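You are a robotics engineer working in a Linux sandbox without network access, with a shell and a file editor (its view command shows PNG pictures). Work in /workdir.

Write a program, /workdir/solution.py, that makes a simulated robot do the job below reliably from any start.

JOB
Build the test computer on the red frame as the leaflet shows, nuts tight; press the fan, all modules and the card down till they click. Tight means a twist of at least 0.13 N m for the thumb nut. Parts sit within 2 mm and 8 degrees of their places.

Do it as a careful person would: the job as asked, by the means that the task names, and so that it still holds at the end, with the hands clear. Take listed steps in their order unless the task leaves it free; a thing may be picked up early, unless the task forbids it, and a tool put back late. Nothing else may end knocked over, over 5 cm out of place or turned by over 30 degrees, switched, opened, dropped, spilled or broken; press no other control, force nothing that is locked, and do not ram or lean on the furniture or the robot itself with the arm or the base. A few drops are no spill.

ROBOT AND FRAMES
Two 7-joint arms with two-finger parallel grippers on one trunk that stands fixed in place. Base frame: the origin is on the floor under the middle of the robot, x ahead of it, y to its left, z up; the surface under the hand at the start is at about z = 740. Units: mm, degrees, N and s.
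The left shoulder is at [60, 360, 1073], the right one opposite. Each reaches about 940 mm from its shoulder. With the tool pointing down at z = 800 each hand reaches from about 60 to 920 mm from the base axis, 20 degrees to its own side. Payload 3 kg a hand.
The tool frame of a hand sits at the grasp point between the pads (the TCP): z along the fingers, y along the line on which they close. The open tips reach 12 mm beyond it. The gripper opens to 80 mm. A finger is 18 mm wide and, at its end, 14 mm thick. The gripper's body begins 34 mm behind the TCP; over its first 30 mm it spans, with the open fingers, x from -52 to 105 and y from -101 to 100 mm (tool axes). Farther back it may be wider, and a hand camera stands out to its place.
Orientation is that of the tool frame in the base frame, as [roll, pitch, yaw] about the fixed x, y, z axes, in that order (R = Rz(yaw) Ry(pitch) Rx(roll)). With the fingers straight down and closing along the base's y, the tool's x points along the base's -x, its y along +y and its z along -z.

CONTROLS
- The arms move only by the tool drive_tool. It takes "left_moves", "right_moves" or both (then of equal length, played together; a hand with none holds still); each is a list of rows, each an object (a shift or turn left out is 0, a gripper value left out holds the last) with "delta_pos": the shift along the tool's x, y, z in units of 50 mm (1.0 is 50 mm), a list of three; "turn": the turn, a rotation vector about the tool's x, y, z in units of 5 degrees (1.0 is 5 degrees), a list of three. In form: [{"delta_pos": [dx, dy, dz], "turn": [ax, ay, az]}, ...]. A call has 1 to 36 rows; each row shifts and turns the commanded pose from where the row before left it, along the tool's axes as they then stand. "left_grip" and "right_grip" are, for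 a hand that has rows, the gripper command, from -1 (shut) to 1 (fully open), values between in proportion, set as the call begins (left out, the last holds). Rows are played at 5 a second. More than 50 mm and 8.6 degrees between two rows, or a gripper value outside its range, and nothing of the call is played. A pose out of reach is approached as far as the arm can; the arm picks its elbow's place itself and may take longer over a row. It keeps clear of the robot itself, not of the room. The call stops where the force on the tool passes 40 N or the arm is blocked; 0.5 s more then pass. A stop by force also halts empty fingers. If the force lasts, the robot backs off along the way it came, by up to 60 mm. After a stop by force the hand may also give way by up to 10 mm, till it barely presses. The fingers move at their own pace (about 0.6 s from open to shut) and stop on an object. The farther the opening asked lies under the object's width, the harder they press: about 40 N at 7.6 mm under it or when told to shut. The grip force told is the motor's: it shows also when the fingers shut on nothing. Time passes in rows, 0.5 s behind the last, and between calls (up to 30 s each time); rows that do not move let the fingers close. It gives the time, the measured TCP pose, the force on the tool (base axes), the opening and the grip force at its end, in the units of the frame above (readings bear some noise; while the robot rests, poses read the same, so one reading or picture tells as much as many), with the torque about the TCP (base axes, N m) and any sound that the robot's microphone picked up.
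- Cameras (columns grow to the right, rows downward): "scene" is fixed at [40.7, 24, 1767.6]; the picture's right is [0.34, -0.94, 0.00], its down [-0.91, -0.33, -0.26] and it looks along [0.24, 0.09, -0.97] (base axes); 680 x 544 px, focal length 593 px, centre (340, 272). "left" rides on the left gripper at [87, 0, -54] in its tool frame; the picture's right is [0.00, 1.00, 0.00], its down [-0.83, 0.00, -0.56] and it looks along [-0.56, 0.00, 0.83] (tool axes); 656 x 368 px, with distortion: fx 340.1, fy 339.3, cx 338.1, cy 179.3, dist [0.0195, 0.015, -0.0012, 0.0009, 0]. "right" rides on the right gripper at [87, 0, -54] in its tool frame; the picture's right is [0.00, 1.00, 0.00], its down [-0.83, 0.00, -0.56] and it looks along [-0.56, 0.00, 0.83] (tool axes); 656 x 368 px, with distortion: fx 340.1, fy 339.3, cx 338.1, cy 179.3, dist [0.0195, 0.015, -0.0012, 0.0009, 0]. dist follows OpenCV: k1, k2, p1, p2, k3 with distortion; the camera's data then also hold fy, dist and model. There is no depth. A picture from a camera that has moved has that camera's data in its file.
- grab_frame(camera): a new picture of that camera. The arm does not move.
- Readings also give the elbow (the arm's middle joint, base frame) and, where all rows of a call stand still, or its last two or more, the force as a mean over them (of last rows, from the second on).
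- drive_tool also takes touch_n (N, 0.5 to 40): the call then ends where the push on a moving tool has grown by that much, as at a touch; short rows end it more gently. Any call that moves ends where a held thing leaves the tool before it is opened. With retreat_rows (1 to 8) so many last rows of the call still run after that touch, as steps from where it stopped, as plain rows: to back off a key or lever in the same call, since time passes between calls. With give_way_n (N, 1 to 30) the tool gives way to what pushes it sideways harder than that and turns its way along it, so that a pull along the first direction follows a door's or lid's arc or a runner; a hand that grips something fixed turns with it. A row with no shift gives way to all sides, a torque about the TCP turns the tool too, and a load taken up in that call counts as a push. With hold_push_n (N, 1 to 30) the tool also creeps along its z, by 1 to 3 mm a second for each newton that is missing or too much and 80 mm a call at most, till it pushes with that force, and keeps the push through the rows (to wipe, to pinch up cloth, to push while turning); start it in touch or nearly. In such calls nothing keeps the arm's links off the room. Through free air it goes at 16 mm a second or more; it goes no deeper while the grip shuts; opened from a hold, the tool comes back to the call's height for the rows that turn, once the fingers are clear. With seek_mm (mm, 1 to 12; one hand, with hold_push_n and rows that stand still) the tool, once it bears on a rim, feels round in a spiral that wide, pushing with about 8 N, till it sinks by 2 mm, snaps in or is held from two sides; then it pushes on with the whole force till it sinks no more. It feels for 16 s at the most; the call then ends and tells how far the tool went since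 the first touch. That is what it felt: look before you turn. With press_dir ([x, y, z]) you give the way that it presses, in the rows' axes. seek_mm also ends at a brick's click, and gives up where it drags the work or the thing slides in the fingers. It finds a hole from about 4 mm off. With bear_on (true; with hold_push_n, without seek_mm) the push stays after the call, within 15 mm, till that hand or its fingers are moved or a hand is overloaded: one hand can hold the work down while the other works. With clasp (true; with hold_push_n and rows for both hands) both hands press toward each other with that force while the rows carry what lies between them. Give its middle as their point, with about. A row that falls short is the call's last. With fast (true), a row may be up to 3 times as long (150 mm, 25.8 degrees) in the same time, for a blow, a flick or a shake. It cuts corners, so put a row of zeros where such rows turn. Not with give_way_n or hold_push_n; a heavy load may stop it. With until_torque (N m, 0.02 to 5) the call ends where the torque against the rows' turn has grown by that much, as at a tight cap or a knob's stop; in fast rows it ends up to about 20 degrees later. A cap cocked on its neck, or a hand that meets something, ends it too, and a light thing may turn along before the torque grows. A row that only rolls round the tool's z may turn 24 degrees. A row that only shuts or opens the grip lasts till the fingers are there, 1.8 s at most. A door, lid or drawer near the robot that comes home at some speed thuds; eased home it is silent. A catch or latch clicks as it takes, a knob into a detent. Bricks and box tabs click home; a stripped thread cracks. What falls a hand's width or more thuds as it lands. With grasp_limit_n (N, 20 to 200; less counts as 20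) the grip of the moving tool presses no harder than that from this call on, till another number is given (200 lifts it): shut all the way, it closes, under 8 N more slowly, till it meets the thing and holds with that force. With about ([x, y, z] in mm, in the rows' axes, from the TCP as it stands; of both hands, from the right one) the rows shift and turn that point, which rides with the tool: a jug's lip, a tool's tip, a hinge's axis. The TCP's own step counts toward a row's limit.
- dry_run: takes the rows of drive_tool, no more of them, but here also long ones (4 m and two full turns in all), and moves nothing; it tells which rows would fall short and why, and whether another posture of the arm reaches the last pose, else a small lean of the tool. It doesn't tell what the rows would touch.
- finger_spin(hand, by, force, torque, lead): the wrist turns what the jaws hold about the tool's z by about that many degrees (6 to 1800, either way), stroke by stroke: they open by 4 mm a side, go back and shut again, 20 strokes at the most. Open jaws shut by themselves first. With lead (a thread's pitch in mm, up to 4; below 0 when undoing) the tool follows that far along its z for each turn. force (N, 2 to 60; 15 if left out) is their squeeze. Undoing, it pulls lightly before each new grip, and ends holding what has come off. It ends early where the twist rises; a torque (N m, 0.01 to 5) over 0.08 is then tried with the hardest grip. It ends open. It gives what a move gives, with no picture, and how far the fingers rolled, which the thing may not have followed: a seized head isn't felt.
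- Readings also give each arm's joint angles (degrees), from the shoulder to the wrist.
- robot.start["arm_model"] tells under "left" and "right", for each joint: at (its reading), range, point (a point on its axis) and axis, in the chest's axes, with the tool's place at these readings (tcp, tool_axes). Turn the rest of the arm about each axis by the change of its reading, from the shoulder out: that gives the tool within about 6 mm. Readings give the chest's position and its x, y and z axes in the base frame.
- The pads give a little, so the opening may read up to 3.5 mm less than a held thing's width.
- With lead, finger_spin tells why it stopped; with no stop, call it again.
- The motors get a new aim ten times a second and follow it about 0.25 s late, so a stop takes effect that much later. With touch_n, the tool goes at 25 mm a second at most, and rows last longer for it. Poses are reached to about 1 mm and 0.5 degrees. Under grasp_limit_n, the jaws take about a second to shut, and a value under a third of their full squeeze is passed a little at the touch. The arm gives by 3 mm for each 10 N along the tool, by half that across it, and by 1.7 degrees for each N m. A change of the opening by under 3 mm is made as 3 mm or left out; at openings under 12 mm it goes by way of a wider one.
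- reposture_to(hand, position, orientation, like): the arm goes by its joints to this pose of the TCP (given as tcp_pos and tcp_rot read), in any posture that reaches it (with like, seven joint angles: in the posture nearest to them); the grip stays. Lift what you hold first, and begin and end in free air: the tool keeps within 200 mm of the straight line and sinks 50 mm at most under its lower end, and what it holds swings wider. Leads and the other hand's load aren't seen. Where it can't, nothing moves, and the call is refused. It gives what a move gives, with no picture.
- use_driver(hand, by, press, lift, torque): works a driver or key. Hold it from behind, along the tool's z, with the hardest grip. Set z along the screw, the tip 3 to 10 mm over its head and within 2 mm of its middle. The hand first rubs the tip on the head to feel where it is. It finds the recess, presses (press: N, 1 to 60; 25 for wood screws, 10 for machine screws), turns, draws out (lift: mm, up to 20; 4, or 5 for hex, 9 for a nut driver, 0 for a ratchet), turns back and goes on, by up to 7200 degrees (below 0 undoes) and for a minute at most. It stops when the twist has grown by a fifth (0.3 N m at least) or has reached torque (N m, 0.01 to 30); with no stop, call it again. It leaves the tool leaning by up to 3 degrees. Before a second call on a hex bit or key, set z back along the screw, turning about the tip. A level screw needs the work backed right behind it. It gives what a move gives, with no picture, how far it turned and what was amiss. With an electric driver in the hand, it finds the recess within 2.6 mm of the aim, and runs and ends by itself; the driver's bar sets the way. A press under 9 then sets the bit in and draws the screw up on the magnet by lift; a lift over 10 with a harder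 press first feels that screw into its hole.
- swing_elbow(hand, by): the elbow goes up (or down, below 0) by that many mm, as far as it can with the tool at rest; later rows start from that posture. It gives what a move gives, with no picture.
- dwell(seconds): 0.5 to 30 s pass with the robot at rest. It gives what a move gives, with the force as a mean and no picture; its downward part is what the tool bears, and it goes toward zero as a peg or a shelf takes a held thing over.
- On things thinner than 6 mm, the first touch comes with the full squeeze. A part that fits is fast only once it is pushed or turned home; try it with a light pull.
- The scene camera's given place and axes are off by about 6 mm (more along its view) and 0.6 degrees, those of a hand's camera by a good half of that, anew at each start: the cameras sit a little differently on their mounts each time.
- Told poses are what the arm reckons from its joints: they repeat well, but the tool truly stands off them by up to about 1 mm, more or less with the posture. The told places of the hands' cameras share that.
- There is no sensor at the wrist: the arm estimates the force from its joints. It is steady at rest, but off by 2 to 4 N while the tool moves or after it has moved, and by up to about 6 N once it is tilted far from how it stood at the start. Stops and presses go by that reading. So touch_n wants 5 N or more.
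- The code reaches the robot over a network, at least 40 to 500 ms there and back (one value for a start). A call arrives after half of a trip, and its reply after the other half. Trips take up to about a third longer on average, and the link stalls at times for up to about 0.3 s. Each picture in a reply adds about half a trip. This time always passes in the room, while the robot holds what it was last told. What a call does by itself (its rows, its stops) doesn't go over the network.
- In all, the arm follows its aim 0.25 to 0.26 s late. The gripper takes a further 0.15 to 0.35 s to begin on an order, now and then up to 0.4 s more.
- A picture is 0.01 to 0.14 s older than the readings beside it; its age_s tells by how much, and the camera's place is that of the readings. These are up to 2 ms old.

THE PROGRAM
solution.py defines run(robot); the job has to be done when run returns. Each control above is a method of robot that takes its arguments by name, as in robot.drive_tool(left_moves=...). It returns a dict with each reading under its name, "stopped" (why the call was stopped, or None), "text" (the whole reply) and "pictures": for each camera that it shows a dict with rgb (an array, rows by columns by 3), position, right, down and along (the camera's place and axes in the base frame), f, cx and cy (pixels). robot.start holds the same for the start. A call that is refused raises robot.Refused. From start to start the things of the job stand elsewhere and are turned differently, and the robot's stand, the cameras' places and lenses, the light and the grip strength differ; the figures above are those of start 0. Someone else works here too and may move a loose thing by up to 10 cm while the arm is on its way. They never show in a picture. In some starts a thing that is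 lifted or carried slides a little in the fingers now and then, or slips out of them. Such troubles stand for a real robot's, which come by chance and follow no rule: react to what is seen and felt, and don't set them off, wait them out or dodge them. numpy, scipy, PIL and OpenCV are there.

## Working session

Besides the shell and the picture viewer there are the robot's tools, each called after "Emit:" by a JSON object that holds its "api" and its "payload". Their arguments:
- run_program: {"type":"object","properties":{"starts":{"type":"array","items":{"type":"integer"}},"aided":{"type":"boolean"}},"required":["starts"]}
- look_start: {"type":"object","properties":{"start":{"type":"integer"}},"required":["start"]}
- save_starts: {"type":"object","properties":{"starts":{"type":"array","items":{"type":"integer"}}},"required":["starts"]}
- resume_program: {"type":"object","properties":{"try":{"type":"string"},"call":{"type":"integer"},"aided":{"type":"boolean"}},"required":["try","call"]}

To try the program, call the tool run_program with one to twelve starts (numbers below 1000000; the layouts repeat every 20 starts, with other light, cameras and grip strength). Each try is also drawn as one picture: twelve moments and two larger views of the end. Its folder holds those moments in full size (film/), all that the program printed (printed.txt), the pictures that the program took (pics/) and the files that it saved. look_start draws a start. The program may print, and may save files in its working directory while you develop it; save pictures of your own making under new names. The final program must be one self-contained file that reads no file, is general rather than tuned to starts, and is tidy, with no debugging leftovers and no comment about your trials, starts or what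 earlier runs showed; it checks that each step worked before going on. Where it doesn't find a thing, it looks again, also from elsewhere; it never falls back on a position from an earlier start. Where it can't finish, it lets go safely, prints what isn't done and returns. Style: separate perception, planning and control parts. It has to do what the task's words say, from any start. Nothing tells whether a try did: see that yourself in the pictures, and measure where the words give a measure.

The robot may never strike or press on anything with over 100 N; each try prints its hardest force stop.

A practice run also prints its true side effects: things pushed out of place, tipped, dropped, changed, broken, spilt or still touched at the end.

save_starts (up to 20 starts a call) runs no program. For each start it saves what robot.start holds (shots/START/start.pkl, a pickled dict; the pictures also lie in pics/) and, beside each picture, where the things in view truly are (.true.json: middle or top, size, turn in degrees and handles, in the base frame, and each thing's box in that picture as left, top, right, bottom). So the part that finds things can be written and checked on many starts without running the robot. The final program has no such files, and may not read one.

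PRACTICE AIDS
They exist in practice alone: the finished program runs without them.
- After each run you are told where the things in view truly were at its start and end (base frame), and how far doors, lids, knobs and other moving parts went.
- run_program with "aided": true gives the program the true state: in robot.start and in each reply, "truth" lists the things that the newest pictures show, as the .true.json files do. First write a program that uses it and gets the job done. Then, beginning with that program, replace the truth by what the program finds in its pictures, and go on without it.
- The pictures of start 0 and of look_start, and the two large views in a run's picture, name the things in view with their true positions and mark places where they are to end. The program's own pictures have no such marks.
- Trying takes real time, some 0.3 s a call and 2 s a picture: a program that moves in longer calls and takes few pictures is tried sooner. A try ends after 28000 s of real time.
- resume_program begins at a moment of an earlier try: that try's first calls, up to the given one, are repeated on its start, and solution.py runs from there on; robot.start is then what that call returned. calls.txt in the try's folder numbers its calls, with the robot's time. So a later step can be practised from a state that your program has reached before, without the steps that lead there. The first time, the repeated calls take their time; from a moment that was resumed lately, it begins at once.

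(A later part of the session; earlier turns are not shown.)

```bash
cd /workdir && cat src/50_kinematics.py src/55_planning.py src/38_tracking.py
```

```text
# ----------------------------------------------------------------------------
# Planning, first part: what the arms can reach
# ----------------------------------------------------------------------------

def spins(axis, angles):
    """Rotation matrices about one axis, for an array of angles in radians."""
    cross = np.cross(np.eye(3), axis)
    angles = np.asarray(angles, float)[..., None, None]
    return np.eye(3) + np.sin(angles) * cross + (1 - np.cos(angles)) * (cross @ cross)


def spun(matrices, vectors):
    return np.einsum("...ij,...j->...i", matrices, vectors)


def undone(matrices):
    return np.swapaxes(matrices, -1, -2)


def angle_about(axis, a, b):
    return np.arctan2(np.cross(a, b) @ axis, (a * b).sum(-1) - (a @ axis) * (b @ axis))


def two_spins(first, second, a, b, branch):
    """The angles about two axes that bring a to b, and whether there are any."""
    a, b = np.broadcast_arrays(a, b)
    dot, normal = first @ second, np.cross(first, second)
    p = (dot * (a @ second) - b @ first) / (dot * dot - 1)
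    q = (dot * (b @ first) - a @ second) / (dot * dot - 1)
    rest = ((a * a).sum(-1) - p * p - q * q - 2 * p * q * dot) / (normal @ normal)
    between = np.outer(p, first) + np.outer(q, second) + np.outer(branch * np.sqrt(np.maximum(rest, 0)), normal)
    return angle_about(first, between, b), angle_about(second, a, between), rest > 0


class Kinematics:
    """A seven-joint arm whose first three axes meet in the shoulder."""

    def __init__(self, model, chest):
        self.rest = np.array(model["at"], float)
        self.low, self.high = np.array(model["range"], float).T
        self.low[3] = max(self.low[3], 35)  # a nearly straight elbow is hard to bend again
        self.points, self.axes = apply(chest, model["point"]), unit(model["axis"]) @ chest[:3, :3].T
        self.tool = chest @ frame_from(*model["tool_axes"][1:], model["tcp"])
        self.shoulder = self.points[0]

    def joints(self, angles):
        """A point on each joint's axis, for rows of joint angles."""
        angles = np.radians(angles - self.rest)
        rotation, offset, points = np.eye(3), np.zeros(angles.shape[:-1] + (3,)), []
        for i in range(7):
            points.append(spun(rotation, self.points[i]) + offset)
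            rotation = rotation @ spins(self.axes[i], angles[..., i])
            offset = points[-1] - spun(rotation, self.points[i])
        return np.stack(points, -2)

    def tool_at(self, angles):
        tool = self.tool
        for point, axis, angle in list(zip(self.points, self.axes, angles - self.rest))[::-1]:
            tool = shift(*point) @ turn(axis, angle) @ shift(*-point) @ tool
        return tool

    def solutions(self, tool):
        """Rows of joint angles that give this tool pose, one for every few degrees of the last joint."""
        axes, shoulder, elbow, wrist = self.axes, self.shoulder, self.points[3], self.points[4]
        last = np.radians(np.arange(self.low[6], self.high[6], 2.0) - self.rest[6])
        motion = tool @ inverse(self.tool)
        hand = motion[:3, :3] @ spins(axes[6], -last)
        goal = apply(motion, self.points[6]) + spun(hand, wrist - self.points[6])
        fore, upper = (v - axes[3] * (axes[3] @ v) for v in (wrist - elbow, shoulder - elbow))
        span = ((goal - shoulder) ** 2).sum(1) - (axes[3] @ (wrist - shoulder)) ** 2
        cosine = (fore @ fore + upper @ upper - span) / (2 * np.linalg.norm(fore) * np.linalg.norm(upper))
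        near = np.abs(cosine) < 1
        last, hand, goal = last[near], hand[near], goal[near]
        bend = angle_about(axes[3], fore, upper) - np.arccos(cosine[near])
        a = spun(undone(hand), shoulder - goal)
        b = spun(spins(axes[3], -bend), shoulder - elbow) + elbow - wrist
        rows = []
        for wrist_branch in (1, -1):
            fifth, sixth, exists = two_spins(axes[4], axes[5], a, b, wrist_branch)
            arm = hand @ undone(spins(axes[3], bend) @ spins(axes[4], fifth) @ spins(axes[5], sixth))
            for shoulder_branch in (1, -1):
                first, second, _ = two_spins(axes[0], axes[1], axes[2], spun(arm, axes[2]), shoulder_branch)
                left_over = undone(spins(axes[0], first) @ spins(axes[1], second)) @ arm
                third = angle_about(axes[2], axes[1], spun(left_over, axes[1]))
                rows.append(np.c_[first, second, third, bend, fifth, sixth, last][exists])
        middle = (self.low + self.high) / 2
        return wrapped(np.degrees(np.concatenate(rows)) + self.rest - middle) + middle

    def posture(self, tool):
        """The best joint angles for a tool pose, elbow up, and their ease (below 0: out of reach)."""
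        angles = self.solutions(tool)
        margin = np.minimum(angles - self.low, self.high - angles).min(1)
        usable = (margin > 1) & (np.abs(angles[:, 4]) < 100) & (np.abs(angles[:, 2]) < 70)
        usable &= self.joints(angles)[:, 3, 2] > self.shoulder[2]
        if not usable.any():
            return None, -1.0
        ease = np.where(usable, np.minimum(margin, 10) + 0.1 * (70 - np.abs(angles[:, 2])), -1)
        return angles[ease.argmax()], float(ease.max())
# ----------------------------------------------------------------------------
# Planning, second part: room for the hand, and ways through the air
# ----------------------------------------------------------------------------

CARRYING_HEIGHT = FRAME_TOP + 110  # of the lowest point of the hand and its load
HOVER = 50.0


def room(points, obstacles, enough=16.0):
    """The least distance from the points to the obstacles, or enough if there is more."""
    middle = points.mean(0)
    reach = np.sqrt(((points - middle) ** 2).sum(1).max())
    for body in obstacles:
        low, high = body.shape.bounds + [[-enough], [enough]]
        inward = inverse(body.pose)
        if np.linalg.norm(np.clip(apply(inward, middle), low, high) - apply(inward, middle)) < reach:
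            local = apply(inward, points)
            for axis in (2, 1, 0):
                local = local[(local[:, axis] > low[axis]) & (local[:, axis] < high[axis])]
            if len(local):
                enough = min(enough, body.shape.distance(local).min())
    return enough


def hand_room(tool, gap, obstacles):
    """The room that a hand has, with twice as much asked for the palm as for the fingers."""
    return min(room(apply(tool, finger_cloud(round(gap))), obstacles), room(apply(tool, PALM_CLOUD), obstacles) / 2)


def hand_bodies(tool, gap):
    return [Body(PALM, tool), Body(fingers(round(gap)), tool)]


def lean_of(tool):
    return angle_between(tool[:3, 2], -UP)


class Navigator:
    """Knows where the arms can go."""

    def __init__(self, scene, arms):
        self.scene, self.arms, self.strains = scene, arms, {}
        self.columns = [Body(COLUMN, shift(*arm.kinematics.shoulder)) for arm in arms]

    def cramped(self, arm, tool):
        """Whether the hand would come too near an arm's column, or the wrist too near the other shoulder."""
        wrist = backed(tool, 200)[:3, 3]
        return (any(np.linalg.norm(wrist - other.kinematics.shoulder) < 250 for other in self.arms if other is not arm)
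                or room(apply(tool, PALM_CLOUD), self.columns, 1) < 0)

    def strain(self, arm, tool):
        """From 0 for an easy pose of the arm to infinity for one out of reach."""
        key = arm.side, np.round(tool, 2).tobytes()
        if key not in self.strains:
            ease = arm.kinematics.posture(tool)[1]
            far = max(np.linalg.norm((tool[:3, 3] - arm.kinematics.shoulder)[:2]) - 620, 0) / 120
            across = max(max(340 - np.linalg.norm((tool[:3, 3] - other.kinematics.shoulder)[:2]), 0) / 12
                         for other in self.arms if other is not arm)
            cost = max(16 - ease, 0) * 0.25 + far + across
            self.strains[key] = np.inf if ease < 5 or self.cramped(arm, tool) else cost
        return self.strains[key]

    def viewpoint(self, arm, target, distance, pitch=34, yaw=0):
        """A tool pose from which the hand's camera looks at a target, as near to that pitch and yaw as can be."""
        changes = itertools.product(range(-40, 41, 10), range(-180, 180, 15))
        for lean, twist in sorted(changes, key=lambda change: 2 * abs(change[0]) + abs(change[1])):
            tool = turn("z", yaw + twist) @ turn("y", pitch + lean) @ DOWN
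            camera = tool @ arm.mount
            tool = placed(tool, target - camera[:3, 2] * distance - camera[:3, 3])
            if self.strain(arm, tool) < 3 and room(self.load(arm, tool), self.scene.obstacles()) > 15:
                return tool
        return None

    @staticmethod
    def load(arm, tool):
        """Points of the hand and of what it holds."""
        clouds = [finger_cloud(round(arm.gap)), PALM_CLOUD] + ([arm.held.cloud] if arm.held else [])
        return apply(tool, np.concatenate(clouds))

    def free(self, arm, tools, least):
        obstacles = self.scene.obstacles()
        obstacles += [body for other in self.arms if other is not arm for body in hand_bodies(other.pose, other.gap)]
        return all(room(self.load(arm, tool), obstacles) > least for tool in tools)

    def clear(self, arm, start, goal):
        """Whether the straight way between two poses is free."""
        return self.free(arm, poses_between(start, goal, int(np.linalg.norm(difference(goal, start)) / 20) + 1)[1:], 6)

    def straight(self, arm, goal):
        """Whether a pose is near enough to be gone to in a straight line."""
        angles = arm.kinematics.posture(goal)[0]
        return angles is not None and np.abs(angles - arm.angles).max() < 30 and self.clear(arm, arm.pose, goal)

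    def perch(self, arm, tool):
        """A pose at the carrying height, from which the way down to this one is straight and free."""
        height = max(CARRYING_HEIGHT - self.load(arm, tool)[:, 2].min(), 0)
        ways = [unit((tool[:3, 3] - other.kinematics.shoulder) * (1, 1, 0)) for other in self.arms]
        for out, way in itertools.product((0, 25, -25, 50, -50, 80, -80), ways):
            perch = shift(*out * way + height * UP) @ tool
            if self.strain(arm, perch) < np.inf and (out == 0 or self.clear(arm, tool, perch)):
                return perch
        return raised(tool, height)

    def routes(self, arm, goal):
        """Lists of poses by which the arm's joints can swing it to a goal, the shortest first."""
        shoulder = arm.kinematics.shoulder
        stations = [shift(*shoulder) @ turn("z", bearing(point - shoulder)) @ shift(430, 0, -50) @ DOWN
                    for point in (goal[:3, 3], arm.pose[:3, 3])]
        for route in ([goal], [stations[0], goal], [stations[1], goal], [*stations[::-1], goal]):
            angles = [arm.angles] + [arm.kinematics.posture(tool)[0] for tool in route]
            if all(entry is not None for entry in angles) and self.free(arm, [
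                    arm.kinematics.tool_at(between) for first, second in zip(angles, angles[1:])
                    for between in np.linspace(first, second, 16)[1:-1]], 15):
                yield route
# ----------------------------------------------------------------------------
# Perception, third part: following things from near by
# ----------------------------------------------------------------------------

def seen_in(shot, body, others):
    trace = Trace(shot, body, [*others, *shot.riders])
    trace.search(2)
    return agreement([trace])


def spun_like(part, pose):
    """A round part's pose, turned about its axis to be as near to another pose as can be."""
    axis = part.pose[:3, 2] * (-1 if part.kind is SPACERS and part.pose[:3, 2] @ pose[:3, 2] < 0 else 1)
    return frame_from(pose[:3, 1], axis, part.pose[:3, 3]) if abs(axis @ pose[:3, 1]) < 0.5 else part.pose


def refit_holders(shot, scene):
    """Corrects the pose of the holders, which show better than the thin parts in them, and so that of these."""
    standing = [(part, scene.stand_of(part)) for part in scene.loose if part.kind.thin]
    fit(scene.holders, [shot], np.array([3, 3, 0.4, 0.05, 0.05, 0.3]), scene.bodies, (14, 6, 3, 2))
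    for part, stand in standing:
        if stand is not None:
            part.pose = scene.holders.pose @ stand


def relocate(part, shot, scene, anew=True):
    """Corrects a loose part's pose from a near shot and its earlier ones, and tells whether the shot shows it."""
    others, start, shots = [body for body in scene.bodies if body is not part], part.pose, [shot, *part.shots[:2]]
    if scene.stand_of(part) is not None and part.kind.thin:
        refit_holders(shot, scene)
        play = 0.3 if part.kind is CELLS else 1.5
        fit(part, [shot], np.array([play, play, 0.2, 1.5, 1.5, 1.5]), others, (5, 3, 2))
    elif scene.stand_of(part) is not None:
        fit(part, shots, np.array([3, 3, 0.4, 0.3, 0.3, 3]), others, (12, 5, 3, 2))
    elif not anew:
        fit(part, shots, np.array([2, 2, 2, 4, 4, 4]), others, (5, 3, 2))
    else:
        score, guess = best_guess([part], shots, others, 10)
        if part.kind.round or score < SURE:
            rival = best_guess(guesses_at(part.kind, part.middle, shot.eye, scene), shots, others, 10, 4)
            guess = rival[1] if rival[0] > score + 0.03 else guess
        part.pose = guess.pose
    if level(part, scene):
        fit(part, shots, np.array([2, 2, 0.2, 0.1, 0.1, 6]), others, (4, 2, 2))
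        level(part, scene)
    if part.kind.round:
        part.pose = spun_like(part, start)
    part.shots = shots
    return seen_in(shot, part, others) > (SEEN if anew and part.score < SURE else SEEN / 2)


def pinched(pose, pinch):
    """The pose, in the tool's axes, into which the closing fingers push a part."""
    point, across = apply(pose, pinch.pose[:3, 3]), pose[:3, :3] @ pinch.pose[:3, 1]
    return shift(point[0], 0, point[2]) @ aligning(across, Y * np.sign(across[1])) @ shift(*-point) @ pose


def refit_held(held, shot):
    """Corrects a held part's pose in the tool's axes, and tells whether the shot shows it."""
    shots, start = [shot.seen_from_tool()], held.pose
    if fit(held, shots, np.array([1.2, 0.3, 0.6, 0.5, 2.5, 0.5]), reaches=(6, 3, 2)) < 0.45 and held.kind is not CELLS:
        pivot = np.array([0, 0, 6.0])
        guesses = [Part(held.kind, shift(*pivot) @ turn("y", angle) @ shift(*-pivot) @ start) for angle in range(-40, 41, 8)]
        scores = [Trace(shots[0], guess, shots[0].riders).sweep(36) for guess in guesses]
        for i in np.argsort(scores)[-3:]:
            score = fit(guesses[i], shots, np.array([6, 0.3, 4, 0.5, 8, 0.5]), reaches=(36, 8, 4, 2))
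            if score > seen_in(shots[0], held, []) + 0.08:
                held.pose = guesses[i].pose
    return seen_in(shots[0], held, []) > SEEN - 0.05


def refit_base(base, shots, scene):
    """Corrects the pose of the frame or of a part on it, and tells whether the last shot shows it."""
    start = base.pose
    if seen_in(shots[-1], base, scene.bodies) < 0.55:
        others, best = [scene.holders, *scene.loose], (0, None)
        for reaches in ((12, 5, 3, 2), (40, 16, 8, 4, 2)):
            moved = Body(base.shape, start)
            score = fit(moved, shots[-1:], np.array([12, 12, 0.2, 0.1, 0.1, 4]), others, reaches)
            best = max(best, (score, moved.pose), key=lambda entry: entry[0])
        if best[0] > seen_in(shots[-1], base, others) + 0.1:
            base.pose, shots = best[1], shots[-1:]
            scene.move_computer(base.pose @ inverse(start), base)
    start = base.pose
    fit(base, shots, np.array([1.5, 1.5, 0.4, 0.1, 0.1, 0.7]), scene.bodies, (6, 3, 2))
    scene.move_computer(base.pose @ inverse(start), base)
    return seen_in(shots[-1], base, scene.bodies) > SEEN


def sits(part, shot, scene):
    """Whether a shot shows a part in its seat on the computer."""
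    found = refit_base(scene.frame if part.kind is BOARDS else scene.landmark, [shot], scene)
    seen = Part(part.kind, part.pose)
    score = fit(seen, [shot], np.array([0.8, 0.8, 2.5, 2, 2, 2]), scene.bodies, (6, 4, 2))
    off = seen.middle - part.middle
    return found and score > SEEN - 0.05 and np.linalg.norm(off[:2]) < 1.8 and -3.5 < off[2] < 2 and seen.tilt < part.tilt + 5


def take_stock(shots, scene, held, wanted=None):
    """Brings the loose parts up to date: those that the shots no longer show go, and missing ones are sought.

    A wanted kind is sought first, also in what was taken for something else with some doubt.
    """
    for part in list(scene.loose):
        near = [shot for shot in best_shots(shots, part.middle, part.kind.spot) if shot.shows(part.cloud).mean() > 0.9]
        others = [body for body in scene.bodies if body is not part]
        if near and (part.score < SURE + 0.08 * bool(wanted) or evidence(part, near, others) < SEEN - 0.08):
            scene.loose.remove(part)
    view = TopView(shots, scene)
    for kind in sorted(KIT, key=lambda kind: kind is not wanted):
        missing = KIT[kind] - sum(part.kind is kind for part in (*scene.loose, *scene.built, *held))
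        if missing > 0:
            scene.loose += find_parts(kind, missing, shots, view, scene)
```

```bash
cd /workdir && cat src/30_vision.py src/70_handling.py
```

```text
# ----------------------------------------------------------------------------
# Perception, first part: pictures, and fitting shapes to their edges
# ----------------------------------------------------------------------------

EDGE_NOISE = 0.5  # pixels
MODEL_ERROR = 0.2  # mm


class Lens:
    """What is learnt about one hand camera: its offset from the told place, and its colour balance."""

    def __init__(self):
        self.offset = np.eye(4)
        self.balance = np.ones(3)


class Shot:
    """A picture with its camera, and the bodies that rode on the hand when it was taken."""

    def __init__(self, picture, lens, riders=()):
        self.lens, self.riders = lens, list(riders)
        self.raw = cv2.GaussianBlur(np.asarray(picture["rgb"])[..., :3].astype(np.float32) / 255, (0, 0), 0.6)
        self.size = np.array(self.raw.shape[1::-1])
        self.told = frame_from(picture["down"], picture["along"], picture["position"])
        self.focal = np.array([picture["f"], picture.get("fy", picture["f"])], float)
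        self.centre = np.array([picture["cx"], picture["cy"]], float)
        self.distortion = np.array(picture.get("dist", np.zeros(5)), float)

    def seen_from_tool(self):
        """The same shot with the tool's axes in place of the base's."""
        shot = copy.copy(self)
        shot.told, shot.tool = inverse(self.tool) @ self.told, np.eye(4)
        shot.riders = [Body(rider.shape, inverse(self.tool) @ rider.pose) for rider in self.riders]
        return shot

    @property
    def pose(self):
        return self.told @ self.lens.offset

    @property
    def eye(self):
        return self.pose[:3, 3]

    def project(self, points):
        """Pixels of points in the base frame; what lies behind the camera falls far outside."""
        local = apply(inverse(self.pose), points)
        flat = np.clip(local[..., :2] / np.maximum(local[..., 2:], 1e-3), -3, 3)
        x, y, square = flat[..., 0], flat[..., 1], (flat ** 2).sum(-1)
        k1, k2, p1, p2, k3 = self.distortion
        gain = 1 + square * (k1 + square * (k2 + square * k3))
        bent = np.stack([x * gain + 2 * p1 * x * y + p2 * (square + 2 * x * x),
                         y * gain + 2 * p2 * x * y + p1 * (square + 2 * y * y)], -1)
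        return np.where(local[..., 2:] > 20, bent * self.focal + self.centre, -1e4)

    def rays(self, pixels):
        """Directions in the base frame, scaled to a depth of 1."""
        flat = cv2.undistortPoints(((np.asarray(pixels, float) - self.centre) / self.focal).reshape(-1, 1, 2),
                                   np.eye(3), self.distortion).reshape(-1, 2)
        return np.c_[flat, np.ones(len(flat))] @ self.pose[:3, :3].T

    def inside(self, pixels, border=2):
        return ((pixels >= border) & (pixels <= self.size - 1 - border)).all(-1)

    def shows(self, points):
        """Which points lie in the picture and are not hidden by the hand."""
        inside = self.inside(self.project(points), 4)
        inside[inside] = first_hit(self.riders, self.eye, points[inside] - self.eye)[0] > 1
        return inside

    def worth(self, points):
        """How well the shot shows points: best from near by and from straight above."""
        rays = points - self.eye
        return self.shows(points) * unit(rays)[:, 2] ** 4 / np.linalg.norm(rays, axis=1)

    def colours(self, pixels):
        """Balanced colours at an (n, m, 2) array of pixels."""
        pixels = pixels.astype(np.float32)
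        return self.lens.balance.astype(np.float32) * cv2.remap(
            self.raw, pixels[..., 0], pixels[..., 1], cv2.INTER_LINEAR, borderMode=cv2.BORDER_REPLICATE)

    def suit(self, tints, material):
        """Like likeness, but glare that whitens the picture suits any shiny material."""
        glare = (np.abs(tints - tint(self.lens.balance)) < 0.05).all(-1) & np.isin(material, SHINY)
        return np.maximum(likeness(tints, material), 0.8 * glare)


def tint(colours):
    """log(R/G), log(B/G) and brightness."""
    logs = np.log(colours + 0.03)
    return np.stack([logs[..., 0] - logs[..., 1], logs[..., 2] - logs[..., 1], colours.max(-1)], -1)


def likeness(tints, material):
    """From 0 to 1: how well tints suit a material (a name, or indices with -1 for anything)."""
    if isinstance(material, str):
        material = MATERIAL_NAMES.index(material)
    ranges = np.array([*MATERIALS.values(), [(-9, 9)] * 3])[material]
    outside = np.maximum(np.maximum(ranges[..., 0] - tints, tints - ranges[..., 1]), 0) / (0.1, 0.14, 0.07)
    return 1 / (1 + (outside ** 2).sum(-1))


def first_hit(bodies, eye, rays):
    """What rays meet first among the bodies: depth, and a row of body, solid, face and material (-1: nothing)."""
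    depth, what = np.full(len(rays), np.inf), np.full((len(rays), 4), -1)
    direction = unit(rays)
    for number, body in enumerate(bodies):
        to_body = body.middle - eye
        rows = np.flatnonzero(to_body @ to_body - (direction @ to_body) ** 2 < body.shape.radius ** 2)
        if len(rows):
            distance, solid, face = body.cast(eye, rays[rows])
            nearer = distance < depth[rows]
            depth[rows[nearer]] = distance[nearer]
            what[rows[nearer]] = np.c_[np.full(len(rows), number), solid, face, body.shape.material[solid]][nearer]
    return depth, what


class Trace:
    """The edges of a body that one shot should show, and where the picture has them."""

    def __init__(self, shot, body, others):
        self.shot, self.body = shot, body
        eye, scene = shot.eye, [body] + [other for other in others if other is not body]
        local, tangent, source = body.shape.edges(apply(inverse(body.pose), eye))
        rays = apply(body.pose, local) - eye
        across = np.cross(rays, tangent @ body.pose[:3, :3].T)
        length = np.linalg.norm(rays, axis=1)
        keep = shot.inside(shot.project(eye + rays), 5) & (np.linalg.norm(across, axis=1) > 0.25 * length)
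        local, rays, length, source = local[keep], rays[keep], length[keep], source[keep]
        across = unit(across[keep]) * length[:, None] / shot.focal[0]
        depth, what = map(np.array, zip(*[first_hit(scene, eye, rays + s * across) for s in (-0.15, 0.15)]))
        behind = (depth - 1) * length
        own = (what[..., 0] == 0) & ((np.abs(behind) < 1) | (what[..., 1] == source[:, 0]) & (what[..., 2] == 3))
        own &= behind > -3
        flush = own.all(0) & (what[0, :, 2:] == what[1, :, 2:]).all(1)
        keep = own.any(0) & ~(~own & (behind < -1)).any(0) & ~flush
        self.local, self.source, rays, across = local[keep], source[keep], rays[keep], across[keep]
        near = what[:, keep, 3]
        self.materials = np.array([first_hit(scene, eye, rays + s * across)[1][:, 3] for s in (-2.2, 2.2)])
        # A crease within one material shows faintly; an edge with another close beside it is read less exactly.
        self.worth = np.where(near[0] == near[1], 0.35, 1.0) * np.where((near == self.materials).all(0), 1.0, 0.4)
        self.variance = EDGE_NOISE ** 2 + self.source[:, 4] * (MODEL_ERROR * shot.focal[0] / length[keep]) ** 2
        self.normal = unit(shot.project(eye + rays + across) - shot.project(eye + rays))
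        self.target, self.weight = np.zeros(len(rays)), np.zeros(len(rays))

    def sweep(self, reach):
        """Finds the one shift in the picture that suits all edges best, and tells how well (0 to 1)."""
        if not len(self.local):
            return 0.0
        pixels = self.shot.project(apply(self.body.pose, self.local))
        steps = np.arange(-(reach // 1.5), reach // 1.5 + 1) * 1.5
        shifts = np.stack(np.meshgrid(steps, steps), -1).reshape(-1, 2)
        shifts = shifts[np.linalg.norm(shifts, axis=1) <= reach]
        few = slice(None, None, len(pixels) // 120 + 1)
        places = pixels[few, None] + shifts
        sides = [self.shot.colours(places + s * self.normal[few, None]) for s in (-2.0, 2.0)]
        tints = [tint(side) for side in sides]
        strength = np.linalg.norm(sides[0] - sides[1], axis=2) / ((tints[0] + tints[1])[..., 2] / 2 + 0.15)
        first, second = self.materials[:, few, None]
        score = self.shot.suit(tints[0], first) * self.shot.suit(tints[1], second) / (1 + (0.15 / (strength + 1e-6)) ** 2)
        total = self.worth[few] @ (score * self.shot.inside(places)) / (self.worth[few].sum() + 3)
        best = (total * (1 - 0.15 * (shifts ** 2).sum(1) / reach ** 2)).argmax()
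        self.target, self.weight = ((pixels + shifts[best]) * self.normal).sum(1), self.worth * total[best]
        return float(total[best])

    def search(self, reach):
        """Finds the best edge within reach pixels of each point; over a long reach they all go together."""
        if reach > 8 or not len(self.local):
            self.sweep(reach)
            return
        pixels = self.shot.project(apply(self.body.pose, self.local))
        steps = np.arange(-2 * reach - 5, 2 * reach + 6) / 2
        line = pixels[:, None] + steps[:, None] * self.normal[:, None]
        along = (self.normal[:, ::-1] * (-1, 1))[:, None]
        colours = sum(self.shot.colours(line + s * along) for s in (-1.2, 0, 1.2)) / 3
        tints = tint(colours)
        slope = np.linalg.norm(colours[:, 2:] - colours[:, :-2], axis=2)[:, 3:-3]
        before, peak, after = slope[:, :-2], slope[:, 1:-1], slope[:, 2:]
        first, second = self.materials[:, :, None]
        suits = self.shot.suit(tints[:, :-10], first) * self.shot.suit(tints[:, 10:], second)
        swapped = likeness(tints[:, :-10], second) * likeness(tints[:, 10:], first)
        suits = suits * np.where(first == second, 1, 1 - 0.5 * swapped / np.maximum(suits, swapped))
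        strength = peak / (tints[:, 5:-5, 2] + 0.1)
        score = suits * strength ** 2 / (strength ** 2 + 0.06 ** 2) * ((peak >= before) & (peak > after))
        score = score * self.shot.inside(line[:, 5:-5], 3) * np.where(first == second, 1, 2)
        best = (score * np.exp(-(steps[5:-5] / reach) ** 2)).argmax(1)
        rows = np.arange(len(best))
        a, b, c = before[rows, best], peak[rows, best], after[rows, best]
        fine = np.clip((a - c) / np.minimum(a - 2 * b + c, -1e-6) / 4, -0.25, 0.25)
        self.target = (pixels * self.normal).sum(1) + steps[5:-5][best] + fine
        self.weight = self.worth * np.minimum(score[rows, best], 1)

    def errors(self):
        """Pixels from each edge point to its edge, and how these shrink as the point moves."""
        points, pose = apply(self.body.pose, self.local), self.shot.pose
        seen = apply(inverse(pose), points)
        slope = np.c_[self.normal, -(self.normal * seen[:, :2]).sum(1) / seen[:, 2]]
        slope = (slope * self.shot.focal[0] / seen[:, 2:]) @ pose[:3, :3].T
        return self.target - (self.shot.project(points) * self.normal).sum(1), slope, points


def levers(slope, points, origin):
    """How pixels change with a shift (mm) and a turn (degrees) about the origin."""
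    return np.c_[slope, np.radians(np.cross(points - origin, slope))]


def robust_weights(trace, errors, scale):
    return trace.weight / (1 + (errors / scale) ** 2) ** 2 / trace.variance


def agreement(traces):
    """The share of the expected edges that the pictures show within a pixel."""
    found = sum((trace.weight * np.exp(-trace.errors()[0] ** 2)).sum() for trace in traces)
    return found / (sum(trace.worth.sum() for trace in traces) + 5)


def fit(body, shots, freedom, others=(), reaches=(8, 4, 2, 2), axes=None):
    """Moves a body till its edges lie on those in the shots, and returns their agreement.

    freedom tells how far it may be off (three shifts, three turns), in the base's axes or in those of axes.
    """
    basis = np.kron(np.eye(2), np.eye(3) if axes is None else axes[:3, :3].T)
    prior = basis.T @ np.diag(1 / np.maximum(freedom, 1e-3) ** 2) @ basis
    start, traces = body.pose, []
    for reach in reaches:
        traces = [Trace(shot, body, [*others, *shot.riders]) for shot in shots]
        for trace in traces:
            trace.search(reach)
        for scale in (reach, reach / 2, max(reach / 3, 0.8)):
            matrix, vector = prior.copy(), prior @ difference(start, body.pose)
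            for trace in traces:
                errors, slope, points = trace.errors()
                rows = levers(slope, points, body.pose[:3, 3])
                weighted = rows.T * robust_weights(trace, errors, scale)
                matrix += weighted @ rows
                vector += weighted @ errors
            body.pose = nudged(body.pose, np.linalg.solve(matrix, vector))
    return agreement(traces)


def calibrate(lens, shots, level):
    """Finds a hand camera's offset from the open fingers and from a level body that several shots show."""
    prior = np.diag(1 / np.array([3, 3, 5, 0.4, 0.4, 0.4, 10, 10, 0.5, 0.01, 0.01, 10]) ** 2)
    start = placed(level.pose, (*level.pose[:2, 3], FRAME_TOP))
    for reach in (30, 6, 3, 2, 2):
        traces = [Trace(shot, level, shot.riders) for shot in shots]
        traces += [Trace(shot, Body(face, shot.tool), []) for shot in shots for face in FINGER_FACES]
        for trace in traces:
            trace.search(reach)
        for scale in (reach, reach / 2, max(reach / 3, 0.8)):
            matrix, vector = prior.copy(), prior @ np.r_[difference(np.eye(4), lens.offset), difference(start, level.pose)]
            for trace in traces:
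                errors, slope, points = trace.errors()
                rows = np.c_[-levers(slope, points, trace.shot.eye) @ np.kron(np.eye(2), trace.shot.told[:3, :3]),
                             levers(slope, points, level.pose[:3, 3]) * (trace.body is level)]
                weighted = rows.T * robust_weights(trace, errors, scale) * (1 if trace.body is level else 4)
                matrix += weighted @ rows
                vector += weighted @ errors
            step = np.linalg.solve(matrix, vector)
            lens.offset, level.pose = nudged(lens.offset, step[:6]), nudged(level.pose, step[6:])
    return agreement(traces[:len(shots)]), agreement(traces[len(shots):])
# ----------------------------------------------------------------------------
# Control, third part: taking a part, setting it down and handing it over
# ----------------------------------------------------------------------------

class Handler:
    def __init__(self, pilot, planner):
        self.pilot, self.planner, self.scene = pilot, planner, planner.scene

    def take(self, part, plan):
        """Picks a part up, unless a near look shows that the plan no longer suits it; tells whether it did."""
        arm, grip, expected = plan.arm, plan.grip, part.pose
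        cost = self.planner.taking(arm, part, grip)[0]
        try:
            self.pilot.go(arm, backed(part.pose @ grip.pose, HOVER), plan.opening)
            self.confirm(part, arm.look(), True)
            if (np.linalg.norm(difference(part.pose, expected)) > 10
                    or self.planner.taking(arm, part, grip)[0] > cost + 2):
                return False
            arm.move(backed(part.pose @ grip.pose, 14), touch_n=10)
            self.confirm(part, arm.look(), False)
            self.close_on(arm, part, grip)
        except Trouble:
            self.planner.failed.append((arm, expected @ grip.pose))
            raise
        self.scene.loose.remove(part)
        arm.move(raised(arm.pose, 22), stride=5, touch_n=25)
        return True

    def confirm(self, part, shot, anew):
        before = Part(part.kind, part.pose)
        if not relocate(part, shot, self.scene, anew):
            self.scene.loose.remove(part)
            self.scene.missed.append(before)
            raise Lost(f"the {part.kind.name} is not where it was seen", before.middle)
        part.score = max(part.score, SURE + 0.01)

    @staticmethod
    def close_on(arm, part, grip):
        """Comes the last bit, feeling for anything in the way, and shuts the fingers on a part."""
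        goal, opening = part.pose @ grip.pose, arm.gap
        if np.linalg.norm(difference(backed(goal, 14), arm.pose)) > 1.5:
            arm.move(backed(goal, 12), touch_n=10)
        if arm.glide(goal, stride=5, touch_n=8):
            arm.settle(goal, 0.5)
        elif np.linalg.norm(difference(goal, arm.pose)[:3]) < 2.5:
            arm.glide(backed(arm.pose, 0.7))
        else:
            arm.move(backed(arm.pose, 25))
            raise Lost(f"something is in the way to the {part.kind.name}", part.middle)
        part.shots = []
        arm.set_gap(0)
        if not grip.pinch.feels_right(arm.gap):
            arm.set_gap(opening)
            arm.move(backed(arm.pose, 25))
            raise Lost(f"the fingers missed the {part.kind.name}", part.middle)
        arm.held, arm.pinch = Part(part.kind, pinched(inverse(arm.pose) @ part.pose, grip.pinch)), grip.pinch
        arm.home, arm.idle, arm.firm, arm.clicked = part.pose, arm.reading("force"), True, False

    @staticmethod
    def watch(arm):
        """A shot that shows the held part, whose pose in the hand is corrected by it."""
        shot = arm.look()
        seen, empty = refit_held(arm.held, shot), arm.gap < SHUT
        if empty and not (seen and arm.pinch.feels_right(0)):
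            arm.lose()
        arm.firm = seen or arm.pinch.feels_right(arm.gap)
        shot.riders.append(Body(arm.held.shape, shot.tool @ arm.held.pose))
        return shot

    def set_down(self, arm, rest):
        """Lets the held part go where it touches the mat in this pose."""
        self.pilot.go(arm, raised(rest @ arm.grip.pose, 25))
        self.watch(arm)
        arm.idle = arm.reading("force")
        arm.glide(raised(rest @ arm.grip.pose, -2), stride=4, touch_n=6)
        arm.relieve()
        part = Part(arm.held.kind, arm.pose @ arm.held.pose)
        arm.let_go(arm.grip.openings[1])
        part.pose = settled(part, self.scene)
        self.scene.loose.append(part)
        arm.move(raised(arm.pose, 25), stride=10)

    def put_back(self, arm):
        """Sets the held part down where it came from, or else wherever it can be as it is held."""
        rest = self.planner.way_back(arm)
        if rest is None:
            raise Trouble(f"there is no place to set the {arm.held.kind.name} down")
        self.planner.failed.append((arm, arm.home @ arm.grip.pose))
        self.set_down(arm, rest)

    def hand_over(self, giver, meeting, second):
        """The other hand takes the held part in the air."""
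        taker, grip = second.arm, second.grip
        self.pilot.go(giver, meeting @ giver.grip.pose)
        self.watch(giver)
        part, shots = Part(giver.held.kind, giver.pose @ giver.held.pose), []
        self.pilot.travel(taker, backed(part.pose @ grip.pose, 2 * HOVER), second.opening)
        for back, leeway in ((HOVER, 4), (14, 1.5)):
            taker.move(backed(part.pose @ grip.pose, back), touch_n=12)
            shots.append(taker.look())
            if fit(part, shots, np.full(6, leeway), hand_bodies(giver.pose, giver.gap), (12, 5, 3, 2)) < SEEN - 0.1:
                taker.move(backed(taker.pose, 2 * HOVER - back))
                raise Trouble(f"the {part.kind.name} is not seen in the other hand")
        self.close_on(taker, part, grip)
        taker.home = self.scene.free_stand(part.kind)
        giver.let_go(giver.grip.openings[1])
        giver.move(backed(giver.pose, 20), stride=8)
        giver.move(backed(giver.pose, 2 * HOVER - 20))
        self.pilot.park(giver)
```

```bash
cd /workdir && ls runs | tail -8; cat dev/hooks.py | head -150
```

```text
032_start120
032_start127
032_start129
032_start132
033_start1
033_start2
033_start3
033_start4
# ---- dev hooks (not in the final program) ----
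import pickle,time,traceback,os
from PIL import Image
LOG=open('log.txt','w');G=dict(calls=0,n=0,t0=time.time(),depth=0)
np.set_printoptions(precision=1,suppress=True,linewidth=200)
def log(*a): print('%4d %4.0f'%(G['calls'],G['R']['clock']),' '*G['depth'],*a,file=LOG,flush=True)
NAMES={'nylon spacer':SPACERS,'thumb nut':NUTS,'blue main board':BOARDS,'processor':PROCESSORS,'alloy heat sink':SINKS,'test drive':DRIVES,'clock cell':CELLS,'cooler fan':FANS,'green memory module':MEMORIES,'power module':POWERS,'network card':CARDS}
def truth(part):
    t=[x for x in G['R'].get('truth') or [] if NAMES.get(x['name']) is getattr(part,'kind',0)]
    if not t: return ''
    t=min(t,key=lambda x:np.linalg.norm(np.array(x['centre'])-part.middle));return 'TRUE%s t%s y%s'%(np.array(t['centre'])-part.middle,t['tilt'],t['yaw'])
def draw(shot,bodies,others=(),zoom=(480,320),pad=25):
    T=[Trace(shot,b,list(others)+list(bodies)+shot.riders) for b in bodies]
    px=np.concatenate([shot.project(apply(t.body.pose,t.local)) for t in T])
    if len(px): lo=np.maximum(px.min(0)-pad,0).astype(int);hi=np.minimum(px.max(0)+pad,shot.size).astype(int)
    else: lo,hi=np.zeros(2,int),shot.size
    zoom=min(zoom[0]/(hi-lo)[0],zoom[1]/(hi-lo)[1])
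    im=(np.clip(shot.raw*shot.lens.balance,0,1)**0.75*255).astype('uint8')[lo[1]:hi[1],lo[0]:hi[0]]
    im=cv2.resize(im,None,fx=zoom,fy=zoom,interpolation=cv2.INTER_CUBIC)
    for t in T:
        if not len(t.local): continue
        t.search(2);e=t.errors()[0];p=(shot.project(apply(t.body.pose,t.local))-lo+0.5)*zoom-0.5
        for q,ee,w,wo in zip(p,e,t.weight,t.worth):
            cv2.circle(im,(int(round(q[0])),int(round(q[1]))),1,(0,255,0) if abs(ee)<1 and w>0.3*wo else (255,0,255),-1 if wo>0.5 else 1)
    return im
def show(tag,shot,bodies,others=(),**k):
    Image.fromarray(draw(shot,bodies,others,**k)).save('d%04d_%s.jpg'%(G['calls'],tag.replace(' ','')),quality=88)
def nm(b): return b.kind.name.split()[-1] if hasattr(b,'kind') else 'frame'
class Count:
    def __init__(s,r,start): s.r=r;s.start=start;s.Refused=r.Refused
    def __getattr__(s,n):
        def f(**k):
            G['calls']+=1
            try: r=getattr(s.r,n)(**k)
            except s.r.Refused as e: log('REFUSED',n,str(e)[:150]);raise
            ex=[l for l in r['text'].split('\n') if not l.startswith(('clock','left_','right_','chest','left joints','right joints','truth','stops so far')) and 'by as much as was asked' not in l and n!='grab_frame']
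            G['R'].update(r)
            if ex: log('!',n,[l[:130] for l in ex])
            return r
        return f
def around_(owner,name):
    def deco(h):
        f=owner[name] if isinstance(owner,dict) else getattr(owner,name)
        static=not isinstance(owner,dict) and isinstance(owner.__dict__[name],staticmethod)
        w=lambda *a,**k:h(f,*a,**k)
        if isinstance(owner,dict): owner[name]=w
        else: setattr(owner,name,staticmethod(w) if static else w)
    return deco
GL=globals()
@around_(GL,'calibrate')
def _(f,lens,shots,level):
    r=f(lens,shots,level);log('calib %.2f %.2f'%r,difference(lens.offset,np.eye(4)),level.pose[:3,3],'%.2f'%bearing(level.pose[:3,0]),len(shots));return r
@around_(GL,'take_stock')
def _(f,shots,scene,held,wanted=None):
    dump('stock%04d'%G['calls'],(shots,scene,held));old=list(scene.loose);f(shots,scene,held,wanted)
    log('stock -',[nm(p) for p in old if p not in scene.loose],'+',' '.join('%s(%d,%d t%d s%d)'%(nm(p),*p.middle[:2],p.tilt,p.score*100) for p in scene.loose if p not in old),'n',len(scene.loose)+len(scene.built)+len(held))
@around_(GL,'relocate')
def _(f,part,shot,scene,anew=True):
    if DUMP: dump('reloc%04d'%G['calls'],(part,shot,scene,anew))
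    p=part.pose;r=f(part,shot,scene,anew);log('reloc',nm(part),'%.2f'%seen_in(shot,part,scene.bodies),difference(part.pose,p),'t%d'%part.tilt,truth(part));show('r_'+nm(part),shot,[part],scene.bodies);return r
@around_(GL,'refit_held')
def _(f,held,shot):
    if DUMP: dump('held%04d'%G['calls'],(held,shot))
    p=held.pose;r=f(held,shot);h=shot.seen_from_tool();log('held %.2f'%seen_in(h,held,[]),difference(held.pose,p),held.pose[:3,3]);show('h_'+nm(held),h,[held]);return r
@around_(GL,'refit_base')
def _(f,base,shots,scene):
    if DUMP: dump('base%04d'%G['calls'],(base,shots,scene))
    p=base.pose;r=f(base,shots,scene);d=difference(base.pose,p);log('base',nm(base),'%.2f'%seen_in(shots[-1],base,scene.bodies),d[[0,1,2,5]],'total',difference(scene.frame.pose,scene.mat.pose)[[0,1,2,5]]);show('b_'+nm(base),shots[-1],[base],scene.bodies,zoom=(800,450));return r
@around_(GL,'sits')
def _(f,part,shot,scene):
    if DUMP: dump('seat%04d'%G['calls'],(part,shot,scene))
    r=f(part,shot,scene);p=Part(part.kind,part.pose);s=fit(p,[shot],np.array([0.8,0.8,2.5,2,2,2]),scene.bodies,(6,4,2));log('sits',r,'%.2f'%s,p.middle-part.middle,'t%.1f'%p.tilt,truth(part));show('s_'+nm(p),shot,[p],scene.bodies);return r
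@around_(Handler,'take')
def _(f,s,part,plan):
    t=part.pose@plan.grip.pose;log('take',nm(part),part.middle,'t%d'%part.tilt,plan.arm.side,'cost %.1f lean %d open %d'%(plan.cost,lean_of(t),plan.opening),'rest'*(plan.rest is not None),'handover'*(plan.meeting is not None));return f(s,part,plan)
@around_(Handler,'close_on')
def _(f,arm,part,grip):
    try: return f(arm,part,grip)
    finally: log('closed gap',G.get('shut'),difference(arm.pose,part.pose@grip.pose)[:3],'F',arm.reading('force'))
def off(s,arm,step,p):
    q=p@arm.held.pose;m=step.kind.shape.bounds.mean(0)*(1,1,0);d=min((difference(q@shift(*m),s.scene.seat(step)@a@shift(*m)) for a in step.kind.alike),key=lambda d:np.linalg.norm(d[3:]))
    return '(%.1f %.1f|%.1f %.1f %.2f)'%tuple(d[[0,1,3,4,5]])
def state(arm):
    s,step=G['b'].fitter,G['step']
    return ('left %.1f '%s.left_to_go(arm,step)+off(s,arm,step,arm.pose) if arm.held else str(difference(arm.pose,G.get('goal',np.eye(4)))))+' F%s gap %.1f'%(arm.reading('force'),arm.gap)
for n_ in ('touch_down','bear'):
    @around_(Arm,n_)
    def _(f,arm,*a,n_=n_):
        c=G['calls'];b=state(arm);f(arm,*a)
        if G['calls']>c: log(n_,G['calls']-c,*([b.split('F')[0],'->'] if n_=='touch_down' else []),state(arm))
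@around_(Fitter,'entered')
def _(f,s,arm,step,goal):
    r=f(s,arm,step,goal)
    if G.get('seek'): log('after seek',r,state(arm))
    G['seek']=False;return r
@around_(Arm,'drive')
def _(f,arm,rows,gap=None,**k):
    r=f(arm,rows,gap,**k);G['seek']='seek_mm' in k
    if 'until_torque' in k: log('stroke',r,state(arm),arm.reading('ft_torque').tolist())
    return r
@around_(Arm,'set_gap')
def _(f,arm,gap):
    f(arm,gap)
    if gap==0: G['shut']=arm.gap
@around_(Planner,'pressing')
def _(f,s,arm,part):
    G['goal']=f(s,arm,part);return G['goal']
@around_(Fitter,'screw')
def _(f,s,arm,step):
    if SCREW: return f(s,arm,step)
    return True
@around_(Fitter,'secure')
def _(f,s,step):
    p=s.placed;f(s,step)
    if step.fastening: sits(p,s.arm.look(),s.scene)
    if not SCREW and step.kind is NUTS: p.pose=raised(s.scene.seat(step),4.4)
@around_(Builder,'advance')
def _(f,s,step,attempt):
    try: return f(s,step,attempt)
    except Trouble as t: log('TROUBLE',type(t).__name__,t);raise
@around_(Builder,'recover')
def _(f,s,t):
    try: return f(s,t)
    except Trouble as t: log('TROUBLE in recovery',t);raise
class P(pickle.Pickler):
    def persistent_id(s,o):
        if isinstance(o,(Kind,Shape,Pinch)):
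            return IDS.get(id(o))
    def reducer_override(s,o):
        if isinstance(o,Shot):
            d=dict(o.__dict__);d['raw']=(d['raw']*255+.5).astype('uint8') if d['raw'].dtype!=np.uint8 else d['raw'];return (dict,(dict(d,_cls='Shot'),))
        if isinstance(o,(Body,Lens,Scene,Shape)): return (dict,(dict(o.__dict__,_cls=type(o).__name__),))
        return NotImplemented
OBJ={k:v for k,v in GL.items() if isinstance(v,(Kind,Shape))};IDS={id(v):k for k,v in OBJ.items()}
def dump(name,o):
    import gzip
    with gzip.open(name+'.pk','wb',1) as f: P(f).dump(o)
def load(path):
    import gzip
    u=pickle.Unpickler.__new__(type('U',(pickle.Unpickler,),{'persistent_load':lambda s,k:OBJ[k]}));u.__init__(gzip.open(path));memo={}
    def fix(o):
        if id(o) in memo: return memo[id(o)][0]
        if isinstance(o,dict) and '_cls' in o:
            n=object.__new__(GL[o['_cls']]);memo[id(o)]=n,o;n.__dict__.update({k:fix(v) for k,v in o.items() if k!='_cls'})
            if isinstance(n,Shot): n.raw=n.raw.astype(np.float32)/255
            return n
        return type(o)(map(fix,o)) if isinstance(o,(list,tuple)) else o
    return fix(u.load())
@around_(Builder,'do')
def _(f,s,step):
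```

```bash
cd /workdir && f=$(ls -d runs/032_start132); grep -n "stopped on its way" $f/log.txt | head -3; n=$(grep -n "stopped on its way" $f/log.txt | head -1 | cut -d: -f1); sed -n "$((n-22)),$((n+10))p" $f/log.txt | cut -c1-330
```

```text
141: 284  706   TROUBLE Trouble the right hand was stopped on its way
143: 285  708   TROUBLE Trouble the right hand was stopped on its way
145: 286  710   TROUBLE Trouble the right hand was stopped on its way
 245  621  === step 7 thumb nut real 911
 245  621   take nut [ 288.3 -188.8  755.1] t0 right cost 1.6 lean 7 open 33  
 249  630   reloc nut 0.85 [-0.3  0.8 -0.   0.   0.   0. ] t0 TRUE[-0.  -1.  -0.1] t0 y-163.0
 251  634   reloc nut 0.40 [ 0.  -0.1  0.   0.   0.   0. ] t0 TRUE[-0.  -0.9 -0.1] t0 y-163.0
 259  643   closed gap 17.8 [-0.2 -0.1  0.1] F [0.  0.7 1.1]
 264  650   held 0.65 [-0.3 -0.1 -0.4 -0.  -0.4  0. ] [-0.2 -0.1  9.7]
 264  650   base board 0.57 [ 0.1  0.8 -0.2  0.3] total [-3.8  1.8  0.5  0.7]
 266  653   held 0.75 [ 0.4 -0.  -0.2 -0.   0.5  0. ] [ 0.2 -0.1  9.5]
 266  653   base board 0.40 [-0.1  0.1  0.4 -0. ] total [-3.9  1.9  0.8  0.7]
 269  658   touch_down 1 left 11.3 (-0.1 0.3|-0.2 -0.0 0.09)  -> left 3.6 (-0.9 0.0|-0.1 -0.1 0.08) F[ 0.8 -0.3  2.1] gap 17.8
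 271  663   ! drive_tool ['right hand out of reach, approached as far as the arm can: row 11 (row 11: joint 7 at its end (1 is at the shoulder); short by 0.0']
 272  667   stroke True [342.2  56.2 796.2 -39.4 175.6  -0.2] F[ 1.4 -2.8  0.2] gap 19.4 [-0.06, 0.23, -0.06]
 275  676   ! drive_tool ['right hand out of reach, approached as far as the arm can: row 9 (row 9: joint 7 at its end (1 is at the shoulder); short by 0.0 m']
 275  676   stroke True [ 342.    57.7  794.2 -148.4 -101.2    0.4] F[-0.7  1.6  0.5] gap 18.0 [-0.11, 0.1, 0.03]
 276  677   ! drive_tool ['right hand out of reach, approached as far as the arm can: row 3 (row 3: joint 7 at its end (1 is at the shoulder); short by 0.0 m']
 278  680   ! drive_tool ['stopped in row 2 (right hand): the held thing left the tool; the commanded pose is now the measured one']
 278  680   stroke False [341.8  59.9 796.  149.2 100.4  -0. ] F[1.1 0.3 0.9] gap 15.1 [-0.19, 0.13, -0.11]
 279  682   ! drive_tool ['right hand out of reach, approached as far as the arm can: row 3 (row 3: joint 7 at its end (1 is at the shoulder); short by 0.0 m']
 280  700   ! finger_spin ['fingers rolled: 0.0', 'strokes: 1', 'stopped: the grip shut on nothing']
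 281  702   ! finger_spin ['fingers rolled: 0.0', 'strokes: 0', 'stopped: the jaws are shut, and hold nothing']
 282  704   ! finger_spin ['fingers rolled: 0.0', 'strokes: 0', 'stopped: the jaws are shut, and hold nothing']
 284  706   ! drive_tool ['right hand out of reach, approached as far as the arm can: row 1 (row 1: joint 7 at its end (1 is at the shoulder); short by 34.0 ']
 284  706   TROUBLE Trouble the right hand was stopped on its way
 285  708   ! drive_tool ['right hand out of reach, approached as far as the arm can: row 1 (row 1: joint 7 at its end (1 is at the shoulder); short by 11.0 ']
 285  708   TROUBLE Trouble the right hand was stopped on its way
 286  710   ! drive_tool ["right hand out of reach, approached as far as the arm can: row 1 (row 1: the arm would meet the robot's body; short by 12.0 mm and"]
 286  710   TROUBLE Trouble the right hand was stopped on its way
 287  711   ! drive_tool ["right hand out of reach, approached as far as the arm can: row 1 (row 1: the arm would meet the robot's body; short by 34.0 mm and"]
 287  711   TROUBLE Trouble the right hand was stopped on its way
 288  713   ! drive_tool ["right hand out of reach, approached as far as the arm can: row 1 (row 1: the arm would meet the robot's body; short by 35.0 mm and"]
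 288  713   TROUBLE Trouble the right hand was stopped on its way
 289  715   ! drive_tool ["right hand out of reach, approached as far as the arm can: row 1 (row 1: the arm would meet the robot's body; short by 35.0 mm and"]
 289  715   TROUBLE Trouble the right hand was stopped on its way
```

```bash
cd /workdir && f=runs/032_start132; sed -n '270,292p' $f/calls.txt | cut -c1-420; sed -n 150,200p dev/hooks.py
```

```text
270 659.4 s drive_tool
271 663.1 s drive_tool
272 667.1 s drive_tool
273 668.8 s drive_tool
274 669.8 s drive_tool
275 676.0 s drive_tool
276 677.4 s drive_tool
277 678.5 s drive_tool
278 680.2 s drive_tool
279 681.5 s drive_tool
280 699.6 s finger_spin
281 701.8 s finger_spin
282 703.9 s finger_spin
283 705.5 s drive_tool
284 706.4 s drive_tool
285 708.2 s drive_tool
286 709.8 s drive_tool
287 711.4 s drive_tool
288 713.0 s drive_tool
289 714.6 s drive_tool
290 716.2 s drive_tool
291 717.8 s drive_tool
292 719.5 s drive_tool
def _(f,s,step):
    i=STEPS.index(step);G['step']=step
    if i<G.get('first',0) or i>LAST or i in SKIP: return
    for p in s.scene.loose: p.shots=[]
    dump('state%02d'%i,(i,G['calls'],s.scene,[(a.lens,a.mount,a.parked) for a in s.arms],[G['R'][k] for k in KEEP]))
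    log('=== step',i,step.kind.name,'real %d'%(time.time()-G['t0']));G['depth']=1
    try: return f(s,step)
    finally: G['depth']=0
KEEP=['arm_model']
@around_(Surveyor,'survey')
def _(f,s):
    if not RESUME: return f(s)
    G['first'],G['calls'],sc,A,_=load(RESUME);s.scene.__dict__.update(sc.__dict__)
    for a,(l,m,p) in zip(s.arms,A): a.lens,a.mount,a.parked=l,m,p
def run(robot):
    st=dict(robot.start)
    if RESUME:
        st=pickle.load(open(os.path.dirname(RESUME)+'/start.pkl','rb'));pics=st['pictures'];st.update(robot.start);st['pictures']=pics
    pickle.dump(st,open('start.pkl','wb'));G['R']=dict(st)
    try:
        b=Builder(Count(robot,st));G['b']=b;b.build();log('END real %d'%(time.time()-G['t0']))
    except Exception: log(traceback.format_exc());raise
```

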